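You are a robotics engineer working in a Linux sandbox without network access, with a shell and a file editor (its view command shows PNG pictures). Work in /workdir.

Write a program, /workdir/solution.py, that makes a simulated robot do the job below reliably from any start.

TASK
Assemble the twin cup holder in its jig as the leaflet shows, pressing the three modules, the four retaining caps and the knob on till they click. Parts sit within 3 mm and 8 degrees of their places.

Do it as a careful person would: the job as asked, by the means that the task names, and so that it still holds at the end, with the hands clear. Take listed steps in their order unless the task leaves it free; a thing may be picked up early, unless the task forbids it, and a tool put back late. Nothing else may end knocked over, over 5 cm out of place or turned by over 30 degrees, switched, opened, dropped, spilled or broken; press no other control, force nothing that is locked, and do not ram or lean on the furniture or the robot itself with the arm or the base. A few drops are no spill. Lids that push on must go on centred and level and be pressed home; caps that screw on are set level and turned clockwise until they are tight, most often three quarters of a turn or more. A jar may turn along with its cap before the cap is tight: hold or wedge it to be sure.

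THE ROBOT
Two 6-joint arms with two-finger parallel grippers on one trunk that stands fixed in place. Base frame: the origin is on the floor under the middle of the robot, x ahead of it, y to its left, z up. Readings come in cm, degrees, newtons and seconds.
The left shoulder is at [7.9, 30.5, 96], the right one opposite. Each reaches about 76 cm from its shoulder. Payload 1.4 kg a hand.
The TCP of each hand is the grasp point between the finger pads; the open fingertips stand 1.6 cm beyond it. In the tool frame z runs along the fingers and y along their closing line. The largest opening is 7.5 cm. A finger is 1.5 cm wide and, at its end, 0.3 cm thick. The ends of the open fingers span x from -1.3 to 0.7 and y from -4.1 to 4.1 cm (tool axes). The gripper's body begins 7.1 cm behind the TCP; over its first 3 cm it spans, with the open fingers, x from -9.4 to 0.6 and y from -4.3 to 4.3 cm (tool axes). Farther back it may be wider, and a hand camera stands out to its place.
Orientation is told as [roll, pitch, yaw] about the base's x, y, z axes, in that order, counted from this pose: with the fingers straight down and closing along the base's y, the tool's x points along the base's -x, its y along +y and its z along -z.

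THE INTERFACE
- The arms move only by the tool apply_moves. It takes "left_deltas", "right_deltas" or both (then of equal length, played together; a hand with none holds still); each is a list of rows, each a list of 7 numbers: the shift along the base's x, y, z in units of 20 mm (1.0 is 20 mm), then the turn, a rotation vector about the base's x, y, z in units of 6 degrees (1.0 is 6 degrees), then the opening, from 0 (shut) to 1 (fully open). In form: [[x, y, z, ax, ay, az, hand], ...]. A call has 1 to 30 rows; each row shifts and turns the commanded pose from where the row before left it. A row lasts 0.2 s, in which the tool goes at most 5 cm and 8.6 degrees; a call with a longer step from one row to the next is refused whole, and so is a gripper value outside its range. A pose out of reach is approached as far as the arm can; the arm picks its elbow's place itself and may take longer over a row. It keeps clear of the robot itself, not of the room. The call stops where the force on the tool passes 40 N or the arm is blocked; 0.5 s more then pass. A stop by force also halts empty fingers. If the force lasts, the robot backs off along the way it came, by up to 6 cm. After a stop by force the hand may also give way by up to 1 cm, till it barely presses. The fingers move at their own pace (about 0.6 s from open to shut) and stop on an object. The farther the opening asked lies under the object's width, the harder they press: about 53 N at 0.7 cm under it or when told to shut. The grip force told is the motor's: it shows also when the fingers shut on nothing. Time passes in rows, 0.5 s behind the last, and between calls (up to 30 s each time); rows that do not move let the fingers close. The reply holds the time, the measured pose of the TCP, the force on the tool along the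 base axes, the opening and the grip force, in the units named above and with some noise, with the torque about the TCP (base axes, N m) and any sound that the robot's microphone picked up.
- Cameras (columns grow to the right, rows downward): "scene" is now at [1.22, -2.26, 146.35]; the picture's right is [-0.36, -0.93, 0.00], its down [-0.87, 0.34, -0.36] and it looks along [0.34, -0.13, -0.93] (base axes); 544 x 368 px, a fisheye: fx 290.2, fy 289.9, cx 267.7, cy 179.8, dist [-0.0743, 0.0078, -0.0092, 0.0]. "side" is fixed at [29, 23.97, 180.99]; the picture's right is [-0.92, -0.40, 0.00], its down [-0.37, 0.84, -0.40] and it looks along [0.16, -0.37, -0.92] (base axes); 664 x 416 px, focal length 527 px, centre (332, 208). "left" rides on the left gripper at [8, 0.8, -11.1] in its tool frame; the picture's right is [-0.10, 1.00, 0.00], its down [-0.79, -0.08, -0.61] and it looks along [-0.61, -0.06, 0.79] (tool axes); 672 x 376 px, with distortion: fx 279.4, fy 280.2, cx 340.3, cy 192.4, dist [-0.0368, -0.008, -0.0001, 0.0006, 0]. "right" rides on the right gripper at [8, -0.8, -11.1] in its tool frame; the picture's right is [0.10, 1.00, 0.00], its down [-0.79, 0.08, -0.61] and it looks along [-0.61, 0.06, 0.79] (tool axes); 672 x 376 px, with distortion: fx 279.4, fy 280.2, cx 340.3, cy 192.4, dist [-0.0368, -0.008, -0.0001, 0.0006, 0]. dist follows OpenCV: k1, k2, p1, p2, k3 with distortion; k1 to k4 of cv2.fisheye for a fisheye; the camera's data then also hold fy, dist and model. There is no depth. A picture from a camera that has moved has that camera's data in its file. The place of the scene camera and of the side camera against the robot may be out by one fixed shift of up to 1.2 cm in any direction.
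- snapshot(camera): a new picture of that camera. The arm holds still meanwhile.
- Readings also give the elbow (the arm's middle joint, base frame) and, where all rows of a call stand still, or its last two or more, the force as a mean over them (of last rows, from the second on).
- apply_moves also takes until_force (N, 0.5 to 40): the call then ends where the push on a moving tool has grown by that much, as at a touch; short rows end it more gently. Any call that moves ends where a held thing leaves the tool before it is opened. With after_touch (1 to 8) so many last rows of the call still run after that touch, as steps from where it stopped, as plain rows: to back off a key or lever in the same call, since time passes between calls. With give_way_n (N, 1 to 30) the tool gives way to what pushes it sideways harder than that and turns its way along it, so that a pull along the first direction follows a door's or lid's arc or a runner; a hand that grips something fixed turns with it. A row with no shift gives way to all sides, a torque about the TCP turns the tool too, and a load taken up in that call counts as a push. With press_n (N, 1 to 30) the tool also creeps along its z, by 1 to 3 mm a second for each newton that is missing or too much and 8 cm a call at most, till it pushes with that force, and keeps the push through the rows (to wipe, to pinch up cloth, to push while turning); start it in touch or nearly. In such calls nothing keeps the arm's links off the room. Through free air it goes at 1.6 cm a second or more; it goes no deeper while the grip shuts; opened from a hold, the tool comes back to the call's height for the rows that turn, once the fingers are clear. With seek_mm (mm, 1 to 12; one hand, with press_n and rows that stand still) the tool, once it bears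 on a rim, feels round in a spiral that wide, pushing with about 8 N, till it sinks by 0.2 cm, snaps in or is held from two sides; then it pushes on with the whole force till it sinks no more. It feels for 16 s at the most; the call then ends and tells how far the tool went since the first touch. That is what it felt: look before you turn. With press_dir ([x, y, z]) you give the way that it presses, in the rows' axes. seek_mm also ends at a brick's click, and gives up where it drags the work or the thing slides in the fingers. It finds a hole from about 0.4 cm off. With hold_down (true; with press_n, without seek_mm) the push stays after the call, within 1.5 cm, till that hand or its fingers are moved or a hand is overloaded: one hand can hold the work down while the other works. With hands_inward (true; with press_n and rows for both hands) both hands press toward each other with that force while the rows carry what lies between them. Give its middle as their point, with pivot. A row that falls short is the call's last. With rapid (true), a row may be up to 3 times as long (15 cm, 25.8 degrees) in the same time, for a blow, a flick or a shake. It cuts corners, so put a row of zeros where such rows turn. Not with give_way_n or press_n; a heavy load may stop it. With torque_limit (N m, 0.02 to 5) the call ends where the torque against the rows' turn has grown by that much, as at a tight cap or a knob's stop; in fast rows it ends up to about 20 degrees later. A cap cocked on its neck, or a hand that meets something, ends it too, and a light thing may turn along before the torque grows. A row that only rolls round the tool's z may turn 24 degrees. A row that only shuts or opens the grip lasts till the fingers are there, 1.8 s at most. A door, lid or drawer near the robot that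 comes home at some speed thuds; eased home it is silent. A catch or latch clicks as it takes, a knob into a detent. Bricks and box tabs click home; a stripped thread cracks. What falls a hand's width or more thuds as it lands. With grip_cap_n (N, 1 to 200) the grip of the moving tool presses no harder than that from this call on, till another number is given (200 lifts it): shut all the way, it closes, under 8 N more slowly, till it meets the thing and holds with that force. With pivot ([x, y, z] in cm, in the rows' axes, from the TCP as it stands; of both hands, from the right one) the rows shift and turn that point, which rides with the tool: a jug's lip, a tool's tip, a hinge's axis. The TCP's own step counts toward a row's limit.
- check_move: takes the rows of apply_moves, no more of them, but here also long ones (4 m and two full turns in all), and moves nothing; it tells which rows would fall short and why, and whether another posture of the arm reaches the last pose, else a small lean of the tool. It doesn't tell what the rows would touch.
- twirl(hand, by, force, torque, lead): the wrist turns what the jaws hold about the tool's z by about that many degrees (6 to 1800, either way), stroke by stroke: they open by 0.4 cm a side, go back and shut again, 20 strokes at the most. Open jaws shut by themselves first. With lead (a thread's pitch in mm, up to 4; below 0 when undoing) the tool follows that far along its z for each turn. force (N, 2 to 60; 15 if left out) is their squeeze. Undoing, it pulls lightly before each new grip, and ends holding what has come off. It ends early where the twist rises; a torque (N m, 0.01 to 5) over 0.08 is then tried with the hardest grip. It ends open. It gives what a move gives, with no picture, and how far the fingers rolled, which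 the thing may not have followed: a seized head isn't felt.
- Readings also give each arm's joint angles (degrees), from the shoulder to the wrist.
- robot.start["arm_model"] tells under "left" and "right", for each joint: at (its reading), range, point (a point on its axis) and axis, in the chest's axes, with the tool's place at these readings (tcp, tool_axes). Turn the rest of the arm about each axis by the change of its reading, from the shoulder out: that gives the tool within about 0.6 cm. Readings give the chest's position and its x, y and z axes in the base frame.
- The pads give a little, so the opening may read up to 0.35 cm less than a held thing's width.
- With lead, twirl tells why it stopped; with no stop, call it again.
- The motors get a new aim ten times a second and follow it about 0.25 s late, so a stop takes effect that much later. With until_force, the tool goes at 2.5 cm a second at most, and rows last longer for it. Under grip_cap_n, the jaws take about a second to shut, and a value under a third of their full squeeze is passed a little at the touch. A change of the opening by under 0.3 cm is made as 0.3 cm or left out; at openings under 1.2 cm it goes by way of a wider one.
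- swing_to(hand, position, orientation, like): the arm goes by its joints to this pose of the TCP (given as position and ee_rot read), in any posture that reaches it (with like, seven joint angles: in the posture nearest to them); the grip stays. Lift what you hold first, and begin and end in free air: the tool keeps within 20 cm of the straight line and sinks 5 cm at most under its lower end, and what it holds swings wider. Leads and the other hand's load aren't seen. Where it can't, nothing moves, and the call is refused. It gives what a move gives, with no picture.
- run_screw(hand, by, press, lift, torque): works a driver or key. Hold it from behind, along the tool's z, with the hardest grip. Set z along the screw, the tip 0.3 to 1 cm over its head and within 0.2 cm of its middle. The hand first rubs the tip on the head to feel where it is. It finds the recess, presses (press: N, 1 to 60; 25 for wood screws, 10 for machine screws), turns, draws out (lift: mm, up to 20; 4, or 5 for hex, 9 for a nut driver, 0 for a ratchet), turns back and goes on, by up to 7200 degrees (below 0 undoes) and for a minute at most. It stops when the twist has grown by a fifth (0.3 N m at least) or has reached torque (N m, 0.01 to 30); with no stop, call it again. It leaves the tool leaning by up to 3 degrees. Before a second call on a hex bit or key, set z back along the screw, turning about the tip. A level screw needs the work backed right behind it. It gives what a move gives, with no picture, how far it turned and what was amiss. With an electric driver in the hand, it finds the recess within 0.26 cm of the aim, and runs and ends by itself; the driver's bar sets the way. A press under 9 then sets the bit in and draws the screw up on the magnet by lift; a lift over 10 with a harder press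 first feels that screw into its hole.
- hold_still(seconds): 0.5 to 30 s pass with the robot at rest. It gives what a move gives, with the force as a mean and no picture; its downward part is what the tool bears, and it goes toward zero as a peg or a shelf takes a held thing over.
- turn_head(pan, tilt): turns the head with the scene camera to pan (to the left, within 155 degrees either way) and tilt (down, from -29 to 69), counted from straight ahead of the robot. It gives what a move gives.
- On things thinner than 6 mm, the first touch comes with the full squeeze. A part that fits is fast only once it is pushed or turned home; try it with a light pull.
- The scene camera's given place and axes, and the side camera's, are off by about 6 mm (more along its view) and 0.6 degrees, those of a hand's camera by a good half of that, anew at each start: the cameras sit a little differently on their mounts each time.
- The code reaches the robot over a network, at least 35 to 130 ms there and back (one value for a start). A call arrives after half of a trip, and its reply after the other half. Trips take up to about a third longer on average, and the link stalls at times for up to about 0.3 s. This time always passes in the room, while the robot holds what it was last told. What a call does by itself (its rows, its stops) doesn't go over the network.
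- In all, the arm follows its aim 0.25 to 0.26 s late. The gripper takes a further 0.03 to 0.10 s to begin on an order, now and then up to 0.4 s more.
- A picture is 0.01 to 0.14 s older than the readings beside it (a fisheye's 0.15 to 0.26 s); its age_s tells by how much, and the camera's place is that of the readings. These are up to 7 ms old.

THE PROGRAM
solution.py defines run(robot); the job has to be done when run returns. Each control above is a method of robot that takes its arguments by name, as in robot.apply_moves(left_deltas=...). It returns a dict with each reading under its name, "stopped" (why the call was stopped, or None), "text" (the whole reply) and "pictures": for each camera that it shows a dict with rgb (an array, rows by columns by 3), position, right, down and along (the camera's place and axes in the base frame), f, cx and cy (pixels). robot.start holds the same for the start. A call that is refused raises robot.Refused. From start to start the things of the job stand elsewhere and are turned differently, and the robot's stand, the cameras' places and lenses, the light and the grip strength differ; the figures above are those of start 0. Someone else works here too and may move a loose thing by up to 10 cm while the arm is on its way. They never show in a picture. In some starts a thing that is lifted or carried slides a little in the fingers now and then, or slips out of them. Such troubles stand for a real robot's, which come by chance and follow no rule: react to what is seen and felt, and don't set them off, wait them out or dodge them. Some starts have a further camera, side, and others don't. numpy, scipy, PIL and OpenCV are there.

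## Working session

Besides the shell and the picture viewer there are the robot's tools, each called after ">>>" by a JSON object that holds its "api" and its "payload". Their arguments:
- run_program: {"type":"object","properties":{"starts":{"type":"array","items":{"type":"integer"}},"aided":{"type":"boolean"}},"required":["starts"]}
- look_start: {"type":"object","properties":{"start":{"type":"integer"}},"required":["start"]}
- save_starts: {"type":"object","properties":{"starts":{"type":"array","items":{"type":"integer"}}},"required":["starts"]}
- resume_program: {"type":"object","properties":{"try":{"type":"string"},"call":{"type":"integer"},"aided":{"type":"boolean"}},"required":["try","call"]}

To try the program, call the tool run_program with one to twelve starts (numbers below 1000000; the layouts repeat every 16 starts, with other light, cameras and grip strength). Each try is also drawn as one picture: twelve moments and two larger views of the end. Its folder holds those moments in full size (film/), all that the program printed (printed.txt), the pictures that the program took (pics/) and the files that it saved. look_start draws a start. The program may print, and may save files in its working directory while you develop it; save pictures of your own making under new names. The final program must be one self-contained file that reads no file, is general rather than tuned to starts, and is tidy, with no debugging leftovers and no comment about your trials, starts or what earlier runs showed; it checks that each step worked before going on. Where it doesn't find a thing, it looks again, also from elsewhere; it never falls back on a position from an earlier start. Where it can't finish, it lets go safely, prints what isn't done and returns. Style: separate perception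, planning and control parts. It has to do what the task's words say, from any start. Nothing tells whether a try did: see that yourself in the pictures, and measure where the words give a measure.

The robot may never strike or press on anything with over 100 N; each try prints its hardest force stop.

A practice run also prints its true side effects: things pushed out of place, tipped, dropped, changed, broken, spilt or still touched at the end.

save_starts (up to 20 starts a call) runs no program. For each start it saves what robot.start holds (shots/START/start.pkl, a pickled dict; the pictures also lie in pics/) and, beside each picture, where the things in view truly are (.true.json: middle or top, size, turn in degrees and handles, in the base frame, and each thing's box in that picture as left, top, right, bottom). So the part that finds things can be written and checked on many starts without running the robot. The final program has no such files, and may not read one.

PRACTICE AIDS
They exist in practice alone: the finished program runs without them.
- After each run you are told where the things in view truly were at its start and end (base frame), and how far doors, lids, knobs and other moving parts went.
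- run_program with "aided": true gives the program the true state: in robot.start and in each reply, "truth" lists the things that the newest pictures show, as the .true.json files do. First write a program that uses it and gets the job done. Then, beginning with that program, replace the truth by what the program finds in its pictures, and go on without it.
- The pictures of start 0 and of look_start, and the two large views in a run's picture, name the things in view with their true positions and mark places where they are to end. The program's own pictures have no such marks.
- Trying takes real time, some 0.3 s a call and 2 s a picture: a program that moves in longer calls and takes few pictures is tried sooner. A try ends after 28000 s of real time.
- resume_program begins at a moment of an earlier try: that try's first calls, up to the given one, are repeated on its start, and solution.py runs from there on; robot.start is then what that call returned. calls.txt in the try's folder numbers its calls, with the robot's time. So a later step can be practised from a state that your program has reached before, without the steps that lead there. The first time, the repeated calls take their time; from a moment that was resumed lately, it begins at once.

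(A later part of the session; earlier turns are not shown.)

```bash
cd /workdir/dev; cat src/60_clearance.py src/62_grasps.py src/63_drags.py src/64_paths.py src/66_views.py
```

```text
# ======================================================================================
# Planning: clearance
# ======================================================================================

PARK = {hand: pose(attitude(0), (26, 33 * side, 99)) for hand, side in SIDE.items()}
NEVER = 1e3     # the cost of what can't be done


class Relief:
    """The heights of the things on and around the table, on a grid, widened by three margins."""

    LOW, CELL, SIZE = np.array([10.0, -75.0]), 0.125, np.array([680, 1080])
    TIGHT, NEAR, WIDE = range(3)

    def __init__(self, world, without=None):
        heights = np.full(self.SIZE, TABLE_Z - 0.1, np.float32)      # the soft arm may graze the table
        for *box, height in FURNITURE:
            corners = carry(world.housing, np.c_[rectangle(*box), np.zeros(4)])[:, :2]
            cv2.fillConvexPoly(heights, np.int32((corners - self.LOW) / self.CELL)[:, ::-1].copy(), TABLE_Z + height)
        for shape, where in world.bodies(without):
            points = carry(where, shape.skin)
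            np.maximum.at(heights, self._cells(points), points[:, 2].astype(np.float32))
        self.layers = [cv2.dilate(heights, np.ones((size, size), np.uint8)) for size in (3, 7, 17)]

    def _cells(self, points):
        cells = np.clip((points[..., :2] - self.LOW) / self.CELL, 0, self.SIZE - 1).astype(np.int32)
        return cells[..., 0], cells[..., 1]

    def height(self, points, layer):
        return self.layers[layer][self._cells(points)]

    def clearance(self, points, layer):
        """The least height of each cloud of points over the relief."""
        return (points[..., 2] - self.height(points, layer)).min(-1)


class Space:
    """Rates the poses of the hands by the arms' reach and by what stands in their way."""

    def __init__(self, relief, calibrations):
        self.relief, self.calibrations = relief, calibrations

    def posture_cost(self, hand, tools):
        q = self.calibrations[hand].rough_readings(tools)
        room = np.minimum(q - JOINT_LOW, JOINT_HIGH - q) / (1, 1, 4.7, 1, 1, 1)
        cost = (np.maximum(12 - room, 0) ** 2).sum(-1) / 20
        return np.where(room.min(-1) > 4, cost, NEVER), q

    def body_points(self, hand, tools, q):
        """Points on the gripper's body, the camera and the wrist."""
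        (_, _, _, centre), wrist, _ = links(hand, q + self.calibrations[hand].values[9:15])
        wrist = pose(wrist, centre + self.calibrations[hand].values[:3])
        return np.concatenate([carry(tools, BODY_CLOUD), carry(wrist, WRIST_CLOUD)], -2)

    def body_cost(self, hand, tools, q, margin=0.7):
        points = self.body_points(hand, tools, q)
        free = self.relief.clearance(points, Relief.WIDE) - margin
        other = PARK[HANDS[1 - HANDS.index(hand)]][:2, 3]
        apart = norm(np.maximum((points[..., :2] - other) * (1, -SIDE[hand]) * (1, -1), 0), axis=-1).min(-1)
        return np.where((free > 0) & (apart > 18), np.maximum(1 - free, 0), NEVER)

    def finger_cost(self, tools, openings):
        points = finger_points(tools, openings)
        tight, near = (self.relief.clearance(points, layer) for layer in (Relief.TIGHT, Relief.NEAR))
        return np.where(tight > -0.06, 1.5 * (near < -0.06), NEVER)

    def cost(self, hand, tools, openings=None, lift=3.0):
        """The cost of each tool pose in a stack, reached from above; the fingers count if openings are given."""
        cost, q = self.posture_cost(hand, tools)
        live = np.flatnonzero(cost < NEVER)
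        cost[live] = np.maximum(cost[live], self.posture_cost(hand, lifted(tools[live], lift))[0])
        for chunk in np.array_split(live, len(live) // 2000 + 1):
            cost[chunk] += self.body_cost(hand, tools[chunk], q[chunk])
            if openings is not None:
                chunk = chunk[cost[chunk] < NEVER]
                cost[chunk] += self.finger_cost(tools[chunk], np.broadcast_to(openings, len(tools))[chunk])
        return cost


# ======================================================================================
# Planning: grasps and regrasps
# ======================================================================================

ANGLE_STEP = 5.0
OPENING_MARGIN, RELEASE_MARGIN = 1.2, 0.7
MOVE_COST = 5.0


class Grasps:
    """Tool poses in a part's frame: each of its grips, from either side, at every angle about the closing line."""

    def __init__(self, kind):
        angles = np.arange(0, 360, ANGLE_STEP)
        poses = []
        for grip, side in itertools.product(kind.grips, (1, -1)):
            ahead = unit(np.cross(side * grip.axis, X_AXIS if grip.axis[2] > 0.9 else -Z_AXIS))
            frame = np.array([ahead, side * grip.axis, np.cross(ahead, side * grip.axis)]).T
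            poses.append(pose(frame @ rot(1, angles), grip.point) @ shift(*-PAD))
        self.poses = np.concatenate(poses)
        self.widths, self.costs = (np.repeat(values, 2 * len(angles)) for values in
                                   zip(*((grip.width, grip.cost) for grip in kind.grips)))
        if kind.flat:
            self.poses[:, 2, 3] += 0.06 - finger_points(self.poses, self.widths)[..., 2].min(1)
        free = kind.shape.distance(finger_points(self.poses, self.widths + 0.4)).min(1)
        self.costs = self.costs + NEVER * (free < -0.03)

    @staticmethod
    def turned(values, steps):
        """For each grasp, the value of the grasp that lies so many angle steps on."""
        by_angle = values.reshape(*values.shape[:-1], -1, round(360 / ANGLE_STEP))
        return np.roll(by_angle, -steps, -1).reshape(values.shape)


GRASPS = {kind: Grasps(kind) for kind in KINDS.values()}


@dataclass
class Move:
    """One pick and place: the tool's pose in the part's frame, and the pose that the part is brought to."""
    hand: str
    grasp: np.ndarray
    width: float
    goal: np.ndarray
    cost: float
    place: int = None       # the index of the place in the housing; None for a stop on the table
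    release: float = 0.0    # how far above its place it has to be let go
    drag: bool = False      # whether it is drawn over the table, with one finger on top of it


def pinched(held, grasp):
    """A part's pose in the tool frame once the closing jaws have centred it and turned it into line."""
    pinch, axis = carry(inverse(held), PAD), grasp[:3, 1]
    pinch = pinch - axis * ((pinch - carry(grasp, PAD)) @ axis)
    swing = np.cross(held[:3, :3] @ axis, Y_AXIS)
    axes = turn(unit(swing) * np.arcsin(norm(swing)) / DEG) @ held[:3, :3]
    return pose(axes, PAD - axes @ pinch)


def lean_of(tools):
    return np.arccos(np.clip(-tools[..., 2, 2], -1, 1)) / DEG


class Router:
    """Finds the cheapest way for a part into the housing, with stops on the table to take it anew."""

    TILTS = (0, 1, -1, 2, -2)       # angle steps by which a part may lean when it is set down

    def __init__(self, kind, space, world):
        self.kind, self.space, self.world, self.housing = kind, space, world, world.housing
        self.grasps = GRASPS[kind]

    def _rate(self, poses, grasps, widths, costs, extra):
        """Costs by part pose, hand and grasp, and for each the best of the part's like turns."""
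        turns = self.kind.symmetries
        total = np.full((len(poses), len(HANDS), len(grasps), len(turns)), NEVER, np.float32)
        ups = np.einsum("sj,kji->ski", poses[:, 2, :3], turns[:, :3, :3])
        level = np.abs(ups @ grasps[:, :3, 1].T) < 0.4
        s, k, g = np.nonzero(level & (ups @ grasps[:, :3, 2].T < -0.4) & (costs < NEVER))
        parts = (poses[:, None] @ turns)[s, k]
        tools = parts @ grasps[g]
        for h, hand in enumerate(HANDS):
            openings = None if widths is None else widths[g]
            total[s, h, g, k] = self.space.cost(hand, tools, openings) + costs[g] + extra(hand, tools, parts)
        return total.min(-1), total.argmin(-1)

    def _on_table(self, poses, grasps, widths, costs, alone=False):
        def extra(_hand, tools, _parts):
            lowest = carry(tools, FINGER_CLOUD[:10] * (1, 0, 1))[..., 2].min(-1)
            return (lean_of(tools) / 60) ** 2 + NEVER * (alone & (lowest < TABLE_Z - 0.06))
        return self._rate(poses, grasps, None if alone else widths + OPENING_MARGIN, costs, extra)

    def _fitting(self, places, grasps, widths, costs):
        """The best cost of fitting the part by hand and grasp, and the goal, place and release height for it."""
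        heights = np.arange(0, self.kind.spare + 0.01, 0.5)
        options = list(itertools.product(places, heights))
        poses = np.array([self.housing @ lifted(self.kind.places[place], height) for place, height in options])

        def extra(hand, tools, parts):
            tilted = [self.space.posture_cost(hand, parts @ self.kind.tilted(signs) @ inverse(parts) @ tools)[0]
                      for signs in self.kind.corners]
            upright = ((lean_of(tools) - 12) / 11) ** 2 + (np.maximum(tools[:, 2, 0] * 10, 0) / 4) ** 2
            return upright + np.min(tilted or [0], axis=0)

        cost, turns = self._rate(poses, grasps, widths + RELEASE_MARGIN, costs, extra)
        cost += np.array([0.6 * height for _, height in options])[:, None, None]
        best = cost.argmin(0)

        def move(h, g, grasp, total):
            place, height = options[best[h, g]]
            goal = self.housing @ self.kind.places[place] @ self.kind.symmetries[turns[best[h, g], h, g]]
            return Move(HANDS[h], grasp, widths[g], goal @ inverse(grasp @ inverse(grasps[g])), total, place, height)
        return cost.min(0), move

    def _stops(self, rests, most=7):
        """Poses at which the part can be set down, on a few free spots well within reach."""
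        kind, relief = self.kind, self.space.relief
        grid = np.stack(np.meshgrid(np.arange(30, 66, 1.5), np.arange(-55, 40, 1.5), [0.0]), -1).reshape(-1, 3)
        reach = np.min([norm(grid[:, :2] - BASE[hand][:2], axis=1) for hand in HANDS], axis=0)
        width = np.ptp(kind.shape.vertices[:, 1]) / 2 if kind.shape.radius > 3 else kind.shape.radius
        rings = np.c_[np.vstack([circle(r, step=15) for r in np.arange(0.5, width + 2.0)]), np.zeros(
            24 * len(np.arange(0.5, width + 2.0)))]
        free = relief.height(grid[:, None] + rings, Relief.WIDE).max(1) < TABLE_Z + 0.1
        grid, reach = (values[free & (self.world.room(grid) > width + 3)] for values in (grid, reach))
        spots = []
        merit = -np.abs(reach - 40) / 3 - np.abs(grid[:, 1] - self.housing[1, 3]) / 15
        while len(spots) < most and len(grid):
            apart = np.min([norm(grid - spot, axis=1) for spot in spots], axis=0) if spots else 0
            spots.append(grid[np.argmax(merit + np.minimum(apart, 12))])
        poses = [kind.lying(rest, kind.yaws(rest, 15.0), spot) for rest in rests for spot in spots]
        poses = np.concatenate(poses) if poses else np.zeros((0, 4, 4))
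        points = carry(poses, kind.shape.skin[::7])
        inside = self.world.room(points.reshape(-1, 3)).reshape(points.shape[:2]) > 1.5
        return poses[(inside & (relief.height(points, Relief.WIDE) < TABLE_Z + 0.1)).all(1)]

    def _via_stops(self, start, fitting):
        """Stops on the table, and by stop, hand and grasp the cost of going on by way of it."""
        grasps, kind = self.grasps, self.kind
        rest = int(np.argmin([start[2, :3] @ down for down in kind.downs]))
        sideways = [k for k, down in enumerate(kind.downs) if not down[2]][:1] * bool(kind.downs[rest][2] > 0)
        stops = self._stops({0, rest, *sideways})
        taking, turns = self._on_table(stops, grasps.poses, grasps.widths, grasps.costs, alone=True)
        tilts = self.TILTS if len(kind.downs) > 1 else self.TILTS[:1]
        setting = np.array([Grasps.turned(taking, tilt) + 0.4 * tilt ** 2 for tilt in tilts])
        tilt, setting = np.array(tilts)[setting.argmin(0)], setting.min(0)
        onward = fitting
        for _ in range(4):
            via = MOVE_COST + setting + (taking + onward).min((1, 2), keepdims=True, initial=NEVER)
            onward = np.minimum(fitting, via.min(0, initial=NEVER))

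        def move(h, g, grasp, total):
            s = via[:, h, g].argmin()
            like = Grasps.turned(np.arange(len(grasps.poses)), tilt[s, h, g])[g]
            tool = stops[s] @ kind.symmetries[turns[s, h, like]] @ grasps.poses[like]
            goal = tool @ inverse(grasp)
            goal = lifted(goal, TABLE_Z - carry(goal, kind.shape.vertices)[:, 2].min())
            return Move(HANDS[h], grasp, grasps.widths[g], goal, total)
        return via.min(0, initial=NEVER), move

    def first_move(self, start, places):
        """The first move of the best way from a pose to one of the places."""
        grasps = self.grasps
        taking, turns = (values[0] for values in self._on_table(start[None], grasps.poses, grasps.widths, grasps.costs))
        ways = [self._fitting(places, grasps.poses, grasps.widths, grasps.costs)]
        if (taking + ways[0][0]).min() > taking.min() + ways[0][0].min() + MOVE_COST:
            ways.append(self._via_stops(start, ways[0][0]))
        onward, move = min(ways, key=lambda way: (taking + way[0]).min())
        h, g = np.unravel_index((taking + onward).argmin(), taking.shape)
        return move(h, g, self.kind.symmetries[turns[h, g]] @ grasps.poses[g], (taking + onward)[h, g])


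# ======================================================================================
# Planning: drawing in a part that lies too far out to be gripped
# ======================================================================================

DRAG_COST = 30.0
FLANK_SLOPE = 0.2


def plan_drag(space, part):
    """The best move that draws a part nearer. The hand lies on its side, which is how it reaches farthest."""
    kind = part.kind
    skin = carry(part.pose, kind.shape.skin)
    top = skin[skin[:, 2] > skin[:, 2].max() - 0.1]
    leans, rolls, beyond, openings = (grid.ravel() for grid in np.meshgrid(
        np.arange(50, 76, 2.5), (-90, 90), (1.2, 0.8, 0.4, 0.0, -0.4), (0.0, 3.5, MAX_OPENING)))
    moves = []
    for hand, swerve, length in itertools.product(HANDS, np.arange(-40, 41, 10), (9.0, 6.0)):
        away = part.middle - BASE[hand]
        yaw = np.arctan2(away[1], away[0]) / DEG + swerve
        away = rot(2, yaw) @ X_AXIS
        along = (top - top.mean(0)) @ away
        edge = top.mean(0) + away * (along.min() + 1.0 if kind.flat else along.max())
        axes = attitude(yaw, leans) @ rot(2, rolls)
        tips = TIP + np.outer(-np.sign(axes[:, 2, 1]) * (openings / 2 + 0.3), Y_AXIS) - 0.3 * X_AXIS
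        tools = pose(axes, edge + np.outer(beyond, away) - np.outer(FLANK_SLOPE * np.maximum(beyond, 0), Z_AXIS)
                     - (axes @ tips[..., None])[..., 0])
        way = np.outer(np.linspace(0, length, 5), -away)
        cost = np.max([space.cost(hand, shift(*step) @ tools, openings) for step in way], 0)
        cost += 2 * (1.2 - beyond) + (leans - 50) / 10 + (9 - length) + (swerve / 30) ** 2
        cost += 15 * (space.relief.height(skin[::5] + way[:, None], Relief.NEAR).max() > TABLE_Z + 0.1)
        best = cost.argmin()
        moves.append(Move(hand, inverse(part.pose) @ tools[best], openings[best], shift(*way[-1]) @ part.pose,
                          DRAG_COST + cost[best], drag=True))
    return min(moves, key=lambda move: move.cost)


def plan_move(space, world, part):
    """The next move on a part's best way into the housing."""
    move = Router(part.kind, space, world).first_move(part.pose, world.free_places(part.kind))
    far = min(norm(part.middle[:2] - BASE[hand][:2]) for hand in HANDS) > 58
    return min(move, plan_drag(space, part), key=lambda m: m.cost) if far and move.cost > DRAG_COST else move


# ======================================================================================
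# Planning: paths
# ======================================================================================

def straight(start, end, spacing=1.0):
    """Poses along a straight way, without its start."""
    step = gap(end, start)
    count = int(max(norm(step[:3]), norm(step[3:]) / 3) / spacing) + 1
    return np.array([nudge(start, step * k / count) for k in range(1, count + 1)])


def transit(space, hand, start, end, opening, load=np.zeros((0, 3))):
    """Joint waypoints between two tool poses: up, across at the least safe height, and down.

    The load is a cloud of points in the tool frame.
    """
    calibration = space.calibrations[hand]
    cloud = np.vstack([finger_points(np.eye(4), opening), load])

    def upward(tool, height):
        tools = np.array([tool, *straight(tool, lifted(tool, max(height - tool[2, 3], 0)), 2.0)])
        return within_limits(calibration.readings(tools))

    azimuths = [calibration.readings(tool)[0] for tool in (start, end)]
    stops = [[]] + [[np.r_[azimuth, 10, 100, 70, 0, 0]] for azimuth in (np.mean(azimuths), *azimuths)]
    ways = []
    for height, via in itertools.product(min(start[2, 3], end[2, 3]) + np.arange(0, 22, 2.0), stops):
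        up, down = upward(start, height), upward(end, height)[::-1]
        corners = [up[-1], *via, down[0]]
        across = np.concatenate([np.linspace(a, b, int(np.abs(b - a).max() / 1.5) + 3)
                                 for a, b in zip(corners, corners[1:])])
        tools = calibration.rough_tools(across)
        points = np.concatenate([carry(tools, cloud), space.body_points(hand, tools, across)], -2)
        wanted = min(2.2, 0.5 + norm(np.ptp(tools[:, :3, 3], axis=0)) / 4)
        shortfall = np.maximum(wanted - space.relief.clearance(points, Relief.WIDE), 0).sum()
        ways.append((shortfall, [*up[1:], *via, *down]))
        if not shortfall:
            break
    return min(ways, key=lambda way: way[0])[1]


# ======================================================================================
# Planning: where to look and press from
# ======================================================================================

def viewpoint(space, hand, point, distance, bearing=0.0, lean=0.0):
    """The cost and the tool pose of the best view of a point, with the camera about so far from it.

    The bearing is the wanted direction of the view, counted from the line between the arm and the point.
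    """
    away = point - BASE[hand]
    bearings, leans, distances = (grid.ravel() for grid in np.meshgrid(
        np.arange(-110, 111, 10), np.arange(-20, 51, 5), distance * np.array([1, 1.2, 1.45])))
    axes = attitude(np.arctan2(away[1], away[0]) / DEG + bearings, leans)
    camera = space.calibrations[hand].camera()
    target = camera[:3, 3] + np.outer(distances, unit(camera[:3, 2] - 0.12 * camera[:3, 1]))
    tools = pose(axes, point - (axes @ target[..., None])[..., 0])
    cost = space.cost(hand, tools, lift=0.0) + ((bearings - bearing) / 25) ** 2 + ((leans - lean) / 14) ** 2
    cost += 8 * (distances / distance - 1)
    cost += NEVER * (space.relief.clearance(finger_points(tools, MAX_OPENING), Relief.WIDE) < 1.5)
    return cost.min(), tools[cost.argmin()]


def plan_poke(space, hand, point, opening):
    """The cost and the tool pose of the best way to press down on a point; the wrist should bear little of it."""
    away = point - BASE[hand]
    bearings, leans = (grid.ravel() for grid in np.meshgrid(np.arange(-120, 121, 10), np.arange(5, 41, 2.5)))
    axes = attitude(np.arctan2(away[1], away[0]) / DEG + bearings, leans)
    tools = pose(axes, point - axes @ TIP_EDGE)
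    q = np.nan_to_num(space.calibrations[hand].rough_readings(tools))
    wrist = torques_for(hand, q, 30 * Z_AXIS, carry(forward(hand, q), TIP_EDGE)[:, None])[:, 3:] / STIFFNESS[3:]
    cost = space.cost(hand, tools, opening) + (norm(wrist, axis=1) / 5) ** 2 + (leans / 20) ** 2
    return cost.min(), tools[cost.argmin()]


def plan_sounding(space, hold, goal, level):
    """A pose near its goal at which a held part would rest flat on a surface of that level, or None."""
    shape = hold.part.kind.shape
    offsets = np.vstack([circle(radius, step=30) for radius in (0.6, 0.9, 1.6, 2.0, 2.5)])
    poses = pose(goal[:3, :3], np.c_[goal[:2, 3] + offsets, np.full(len(offsets), level)])
    under = carry(poses, shape.skin[shape.skin[:, 2] < 0.01])
    borne = (np.abs(space.relief.height(under, Relief.TIGHT) - level) < 0.05).mean(1)
    cost = space.finger_cost(poses @ inverse(hold.pose), np.full(len(poses), hold.width)) + norm(offsets, axis=1)
    cost += NEVER * ((borne < 0.35) | (space.relief.clearance(under, Relief.NEAR) < -0.05))
    return poses[cost.argmin()] if cost.min() < NEVER else None
```

```bash
cd /workdir/dev; cat src/70_arm.py src/72_hands.py
```

```text
# ======================================================================================
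# Control: one arm
# ======================================================================================

class Setback(Exception):
    """A step did not work out as planned."""


class Halted(Setback):
    """A move was stopped before its end."""


class Arm:
    """Moves one arm by its joints, aiming past each target by what the joint's friction holds back."""

    def __init__(self, robot, hand):
        self.robot, self.hand = robot, hand
        self.grip, self.trend = MAX_OPENING, np.zeros(6)
        self.friction = np.array([0.37, 1.6, 1.0, 0.85, 0.7, 0.75])
        self.droop, self.lessons = np.array([0.0, -0.3, 0.0, -0.12, 0.0, 0.05]), np.zeros(6)
        self.reply = self.q = self.width = self.aim = None
        self.clicks, self.random = 0, np.random.default_rng(0)
        self._read(robot.start)
        mount = fit_camera_mount(Picture(robot.start["pictures"][hand]), camera_mount(hand), self.width)
        self.calibration = Calibration(hand, mount)

    @property
    def tool(self):
        return self.calibration.tool(self.q, self.trend)

    def _read(self, reply):
        """Takes the joint angles from a reply, refined by the finer figures of the tool's pose."""
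        side, angles = SIDE[self.hand], reply[self.hand + "_joint angles"]
        q = np.array([-side * angles[0], angles[1], angles[3], angles[4], side * (angles[5] - 90), side * angles[6]])
        rotation = Rotation.from_euler("xyz", reply[self.hand + "_ee_rot"], degrees=True).as_matrix() @ FINGERS_DOWN
        points, axes, _, tool = joint_axes(self.hand, q)
        scale = np.repeat([3.0, 1.0], 3)
        slopes = np.c_[np.cross(axes, tool[:3, 3] - points) * DEG, axes] * scale
        error = gap(pose(rotation, reply[self.hand + "_position"]), tool) * scale
        q = q + np.linalg.solve(slopes @ slopes.T + np.eye(6), slopes @ error)
        if self.q is not None:
            self.trend = np.clip(self.trend + np.where(np.abs(q - self.q) > 0.1, (q - self.q) / 0.2, 0), -1, 1)
        self.reply, self.q, self.width = reply, q, reply[self.hand + "_width"]

    def take_over(self):
        """Sets the robot's commanded pose to where the arm is, so that it is known from here on."""
        self.aim = within_limits(self.q + self.droop, 2)
        tool = forward(self.hand, self.aim)
        angles = Rotation.from_matrix(tool[:3, :3] @ FINGERS_DOWN).as_euler("xyz", degrees=True)
        try:
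            self._read(self.robot.swing_to(hand=self.hand, position=tool[:3, 3].tolist(), orientation=angles.tolist(),
                                           like=list(self.reply[self.hand + "_joint angles"])))
        except self.robot.Refused as refusal:
            log('  REFUSED', refusal)  #dbg
            self.aim = self.q

    def send(self, aims, **options):
        """Commands the joint aims, one a row."""
        rows = []
        for aim in within_limits(aims, 2):
            step = gap(forward(self.hand, aim), forward(self.hand, self.aim))
            count = int(max(norm(step[:3]) / 4.9, norm(step[3:]) / 8.5)) + 1
            rows += [[*(step / count / np.repeat([2, 6], 3)).tolist(), self.grip / MAX_OPENING]] * count
            self.aim = aim
        for first in range(0, len(rows), 30):
            self._read(self.robot.apply_moves(**{self.hand + "_deltas": rows[first:first + 30]}, **options))
            heard = str(self.reply.get("heard", ""))
            self.clicks += "snap" in heard or "click" in heard
            for key in self.reply: (key in ('stopped', 'text', 't', 'truth', 'pictures') or key.startswith(('left_', 'right_', 'chest', 'head ', 'hardest', 'stops so', 'left joints', 'right joints', 'stopped'))) or log('  TEXT', key, self.reply[key])  #dbg
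            reason = self.reply["stopped"] or "out of reach" * ("out of reach" in self.reply["text"])
            if reason:
                log('  HALT', reason, self.aim - self.q)  #dbg
                self.take_over()
                raise Halted(reason)

    def aims_for(self, targets):
        """The aims that draw the joints through the targets; a joint at rest is left in balance."""
        here, aims = self.q, []
        drag = np.zeros(6)
        for target in targets:
            moving = np.abs(target - here) > 0.02
            drag = np.where(moving, np.sign(target - here), drag)
            here = np.where(moving, target, here)
            aims.append(here + self.droop + drag * self.friction)
        return aims

    def follow(self, targets, rest=1, free=False):
        """Runs through the joint targets, one a row, and rests for some rows. In free air it learns the friction."""
        start, aims = self.q, self.aims_for(targets)
        self.send(aims + aims[-1:] * rest)
        if free and rest:
            lead = self.aim - targets[-1] - self.droop
            path = np.array([start, *targets])
            run = np.sign(lead) * (targets[-1] - path)
            clear = (run.max(0) > 1.0) & (run.min(0) > -0.02) & (np.abs(lead) > 0.1)
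            rate = clear * np.maximum(1 / (4 + self.lessons), 0.06)
            short = np.clip(targets[-1] - self.q, -0.6, 0.6)
            self.friction, self.droop = self.friction + rate * short * np.sign(lead), self.droop + rate * short
            self.lessons += clear

    def glide(self, waypoints, rest=1, pace=1.0, free=False):
        """Moves smoothly through the joint waypoints."""
        path = np.array([self.q, *within_limits(waypoints)])
        tools = forward(self.hand, path)
        steps = gap(tools[1:], tools[:-1])
        rows = np.max([norm(steps[:, :3], axis=1) / 4, norm(steps[:, 3:], axis=1) / 7,
                       np.abs(np.diff(path, axis=0)).max(1) / 7], axis=0) / pace
        marks = np.r_[0, np.cumsum(rows + 1e-6)]
        count = int(marks[-1] + min(2.0, 2 * marks[-1])) + 1
        speed = np.minimum(np.minimum(np.arange(1, count + 1), np.arange(count, 0, -1)), 3)
        places = np.cumsum(speed) / speed.sum() * marks[-1]
        self.follow(np.stack([np.interp(places, marks, joint) for joint in path.T], 1), rest, free)

    def readings_for(self, tools):
        """The joint readings along a way of tool poses, with the play that the way takes up."""
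        rough = self.calibration.readings(tools, self.trend)
        trend = np.clip(self.trend + (rough - self.calibration.readings(self.tool, self.trend)) / 0.2, -1, 1)
        return self.calibration.readings(tools, trend)

    def slide(self, tool, pace=0.3, free=False):
        """Moves the tool straight to a pose."""
        self.glide(self.readings_for(straight(self.tool, tool)), 1, pace, free)

    def wrist_step(self, point, offset, yaw=0.0):
        """The step of shoulder and wrist that shifts a point on the tool and turns it about the vertical."""
        points, axes, _, tool = joint_axes(self.hand, self.q + self.calibration.values[9:15])
        slopes = np.c_[np.cross(axes, carry(tool, point) - points) * DEG, axes[:, 2]]
        step = np.zeros(6)
        step[[1, 3, 4, 5]] = np.linalg.solve(slopes[[1, 3, 4, 5]].T, np.r_[offset, yaw])
        return step

    def trim(self, held, goal, tolerance=0.1, tries=8):
        """Brings a frame that rides on the tool to a pose, with the joints that move most finely."""
        extra = np.zeros(6)
        for _ in range(tries):
            error = gap(goal, self.tool @ held)
            if norm(error[:3]) > 1.0 or norm(error[3:5]) > 1.8:
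                self.slide(goal @ inverse(held), 0.15)
                continue
            if np.abs(error[:3] * (1, 1, 0.4)).max() < tolerance and abs(error[5]) < 0.7:
                return True
            step = self.wrist_step(held[:3, 3], error[:3], error[5])
            step *= np.abs(step) > np.array([0, 1.6, 0, 1.2, 1.6, 0]) * tolerance + (0, 0, 0, 0, 0, 0.4)
            start = self.q
            self.send([self.aims_for([start + step])[0] + extra * (extra * step > 0)] * 2)
            log('    trim', step[[1, 3, 4, 5]], self.q - start)  #dbg
            stuck = (step != 0) & (np.abs(self.q - start) < 0.05)
            extra = np.where(stuck, extra * (extra * step > 0) + 0.15 * np.sign(step), 0)
        return False

    def arc(self, tool, point, height):
        """The pose that a tool pose becomes when the shoulder alone raises a point on it by a height."""
        points, axes, _, _ = joint_axes(self.hand, self.calibration.readings(tool) + self.calibration.values[9:15])
        centre = points[1] + self.calibration.values[:3]
        angle = height / np.cross(axes[1], carry(tool, point) - centre)[2] / DEG
        return shift(*centre) @ pose(turn(axes[1] * angle)) @ shift(*-centre) @ tool

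    def lower(self, point, depth, force=0.0):
        """Lowers a point on the tool with the shoulder alone, while friction holds the other joints."""
        step = self.wrist_step(point, -depth * Z_AXIS) * np.eye(6)[1]
        shares = np.linspace(0, 1, int(abs(depth) / 0.3) + 3)[1:]
        self.push([self.q + step * share for share in shares], np.outer(shares ** 3, -force * Z_AXIS), point)

    def push(self, targets, forces, point, rest=1):
        """Runs through the joint targets while a point on the tool puts the forces (N) on what it touches."""
        aims = [aim + torques_for(self.hand, q, force, carry(forward(self.hand, q), point)) / STIFFNESS
                for aim, q, force in zip(self.aims_for(targets), targets, forces)]
        self.send(aims + aims[-1:] * rest)

    def stir(self, point, radius, force, yaw=0.0):
        """Rubs a point on the tool round in a widening circle with the wrist, while it presses down."""
        angles = np.arange(1, 17) * 45.0 + self.random.uniform(0, 360)
        sizes = np.interp(np.arange(16), (0, 10, 14, 15), (0.4, 1, 1, 0))
        steps = [self.wrist_step(point, rot(2, angle) @ X_AXIS * radius * size, yaw * size * np.sin(0.6 * angle * DEG))
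                 for angle, size in zip(angles, sizes)]
        targets = self.q + np.array(steps) * (0, 0, 0, 1, 1, 1) + np.outer(np.arange(1, 17), np.eye(6)[1]) * 0.025
        self.push(targets, [-force * Z_AXIS] * len(targets), point)

    def press(self, point, forces):
        """Presses down with a point on the tool, harder and harder, till something clicks; tells whether it did."""
        before, last = self.clicks, 3.0
        try:
            for force in forces:
                target = self.q + self.wrist_step(point, -0.1 * Z_AXIS) * np.eye(6)[1]
                self.push([target] * 3, np.outer(np.linspace(last, force, 4)[1:], -Z_AXIS), point)
                last = force
                log(' press', force, carry(self.tool, point)[2] - HOUSING_TOP + 0.022 * force, self.reply[self.hand + '_wrist_force'], self.clicks - before, self.aim - self.q)  #dbg
                if self.clicks > before:
                    break
            self.push([self.q] * 3, np.outer((0.6, 0.3, 0.0), -last * Z_AXIS), point, 0)
            self.relax()
        except Halted:
            pass
        return self.clicks > before

        self.grip = float(np.clip(opening, 0, MAX_OPENING))
        self.send([self.aim])

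    def relax(self):
        """Takes all push out of the arm, without moving it."""
        self.send([self.q + self.droop])

    def look(self):
        """A picture from the hand's camera, placed by the calibration."""
        picture = Picture(self.robot.snapshot(camera=self.hand)["pictures"][self.hand])
        self.place(picture)
        picture.cover_hand(self.tool, self.width)
        return picture

    def place(self, picture):
        picture.pose = self.tool @ self.calibration.camera()


# ======================================================================================
# Control: both arms, and looking about
# ======================================================================================

class Hands:
    """Moves the two arms over the bench, one at a time."""

    def __init__(self, arms, world):
        self.arms, self.world = arms, world

    @property
    def clicks(self):
        return sum(arm.clicks for arm in self.arms.values())

    def space(self, without=None):
        return Space(Relief(self.world, without), {hand: arm.calibration for hand, arm in self.arms.items()})

    def _go(self, arm, tool, hold=None):
        load = carry(hold.pose, hold.part.kind.shape.skin[::5]) if hold else np.zeros((0, 3))
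        arm.calibration.local = np.eye(4)
        arm.glide(transit(self.space(hold and hold.part), arm.hand, arm.tool, tool, max(arm.width, arm.grip), load),
                  free=True)

    def park(self, but=None):
        for arm in self.arms.values():
            if arm is not but and norm(arm.tool[:3, 3] - PARK[arm.hand][:3, 3]) > 5:
                self._go(arm, PARK[arm.hand])

    def travel(self, arm, tool, hold=None):
        self.park(but=arm)
        self._go(arm, tool, hold)

    def face(self, point, distance, bearing=0.0, lean=0.0, hands=HANDS):
        """Brings a hand's camera to look at a point; gives that arm, or None if none can."""
        space, options = self.space(), []
        for hand in hands:
            cost, tool = viewpoint(space, hand, point, distance, bearing, lean)
            options.append((cost + norm(self.arms[hand].tool[:3, 3] - point) / 15, hand, tool))
        cost, hand, tool = min(options, key=lambda option: option[0])
        if cost >= NEVER:
            return None
        self.arms[hand].grip = MAX_OPENING
        self.travel(self.arms[hand], tool)
        return self.arms[hand]


def find_housing(robot, arms):
    """The housing's pose. Each arm whose camera shows it gets its first calibration from that."""
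    pictures = {camera: Picture(data) for camera, data in robot.start["pictures"].items()}
    for hand, arm in arms.items():
        arm.place(pictures[hand])
        pictures[hand].cover_hand(arm.tool, arm.width)
    for pan in (0, -30, 30, -15, None):
        fits = {camera: fit for camera, picture in pictures.items() if (fit := discover_housing(picture))}
        if fits:
            break
        if pan is None:
            raise Setback("the housing is nowhere to be seen")
        robot.turn_head(pan=pan, tilt=60)
        for arm in arms.values():
            arm.glide([arm.calibration.readings(pose(attitude(pan - 20 * SIDE[arm.hand], 20), PARK[arm.hand][:3, 3]))])
        pictures = {hand: arm.look() for hand, arm in arms.items()}
        pictures["scene"] = Picture(robot.snapshot(camera="scene")["pictures"]["scene"])
    housing = agreed_housing(fits)
    for hand, arm in arms.items():
        if hand in fits and norm(fits[hand].pose[:3, 3] - housing[:3, 3]) < 8:
            arm.calibration.learn(arm.q, arm.trend, pictures[hand], fits[hand], housing)
    return housing


class Scout:
    """Looks about with the hands' cameras, to calibrate the arms and to find the parts."""

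    HOUSING_VIEWS = ((30, 0, 10), (22, 60, 5), (22, 0, 35), (22, -60, 5), (26, 30, 20), (26, -30, 20), (34, 0, 25))
    SPOTS = [(x, y) for k, y in enumerate((-10, 6, 21)) for x in (-36, -21, -6, 9, 24)[::(-1) ** k]]

    def __init__(self, hands, watcher):
        self.hands, self.watcher, self.world = hands, watcher, hands.world

    def calibrate(self, hand):
        good = 0
        for view in self.HOUSING_VIEWS:
            arm = self.hands.face(self.world.housing[:3, 3], *view, hands=[hand])
            good += bool(arm) and self.watcher.anchor(arm, arm.look(), doubt=1.0 if arm.calibration.views else 2.5)
            if good == 4:
                return
        if good < 2:
            raise Setback(f"the {hand} hand's camera can't make out the housing")

    def _photograph(self, survey, spot, distance, bearing=0.0, hands=HANDS):
        arm = self.hands.face(spot, distance, bearing, hands=hands)
        if arm:
            picture = arm.look()
            self.watcher.anchor(arm, picture)
            survey.add(picture, spot)

    def sweep(self, offset=(0, 0), bearing=0.0, first=False):
        """Pictures of the whole bench, each spot taken by the nearer hand."""
        survey = Survey(self.world)
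        spots = [carry(self.world.housing, (x + offset[0], y + offset[1], TABLE_Z - HOUSING_TOP)) for x, y in self.SPOTS]
        for hand in HANDS:
            if first:
                self.calibrate(hand)
            for spot in spots:
                if hand == min(HANDS, key=lambda h: norm(spot - BASE[h])):
                    self._photograph(survey, spot, 33, bearing, [hand])
        return survey

    def take_stock(self):
        """Calibrates the arms and finds the parts, the large ones first."""
        kinds = sorted(KINDS.values(), key=lambda kind: -kind.shape.radius)
        survey = self.sweep(first=True)
        if not all([survey.complete(kind) for kind in kinds]):
            survey.views += self.sweep((5, -4), 30).views
            for kind in kinds:
                survey.complete(kind)

    def search(self, kind, place=None):
        """Looks for a missing part: about the place where it was last, then over the whole bench."""
        survey = Survey(self.world)
        for bearing in () if place is None else (0, 60, -60):
            self._photograph(survey, np.r_[place[:2], TABLE_Z], 30, bearing)
            if survey.complete(kind, True, 0.6):
                return
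        for offset, bearing in (((0, 0), -30), ((5, -4), 30)):
            survey.views += self.sweep(offset, bearing).views
            if survey.complete(kind, True):
                return
        raise Setback(f"a {kind.name} is nowhere to be seen")

    def inspect(self, part):
        """Looks at a module from several sides, till it is clear which end is its top."""
        for bearing in (0, 70, -70):
            if part.certainty < 0.2 and (arm := self.hands.face(part.middle, 20, bearing, 20)):
                self.watcher.locate(arm, part)
```

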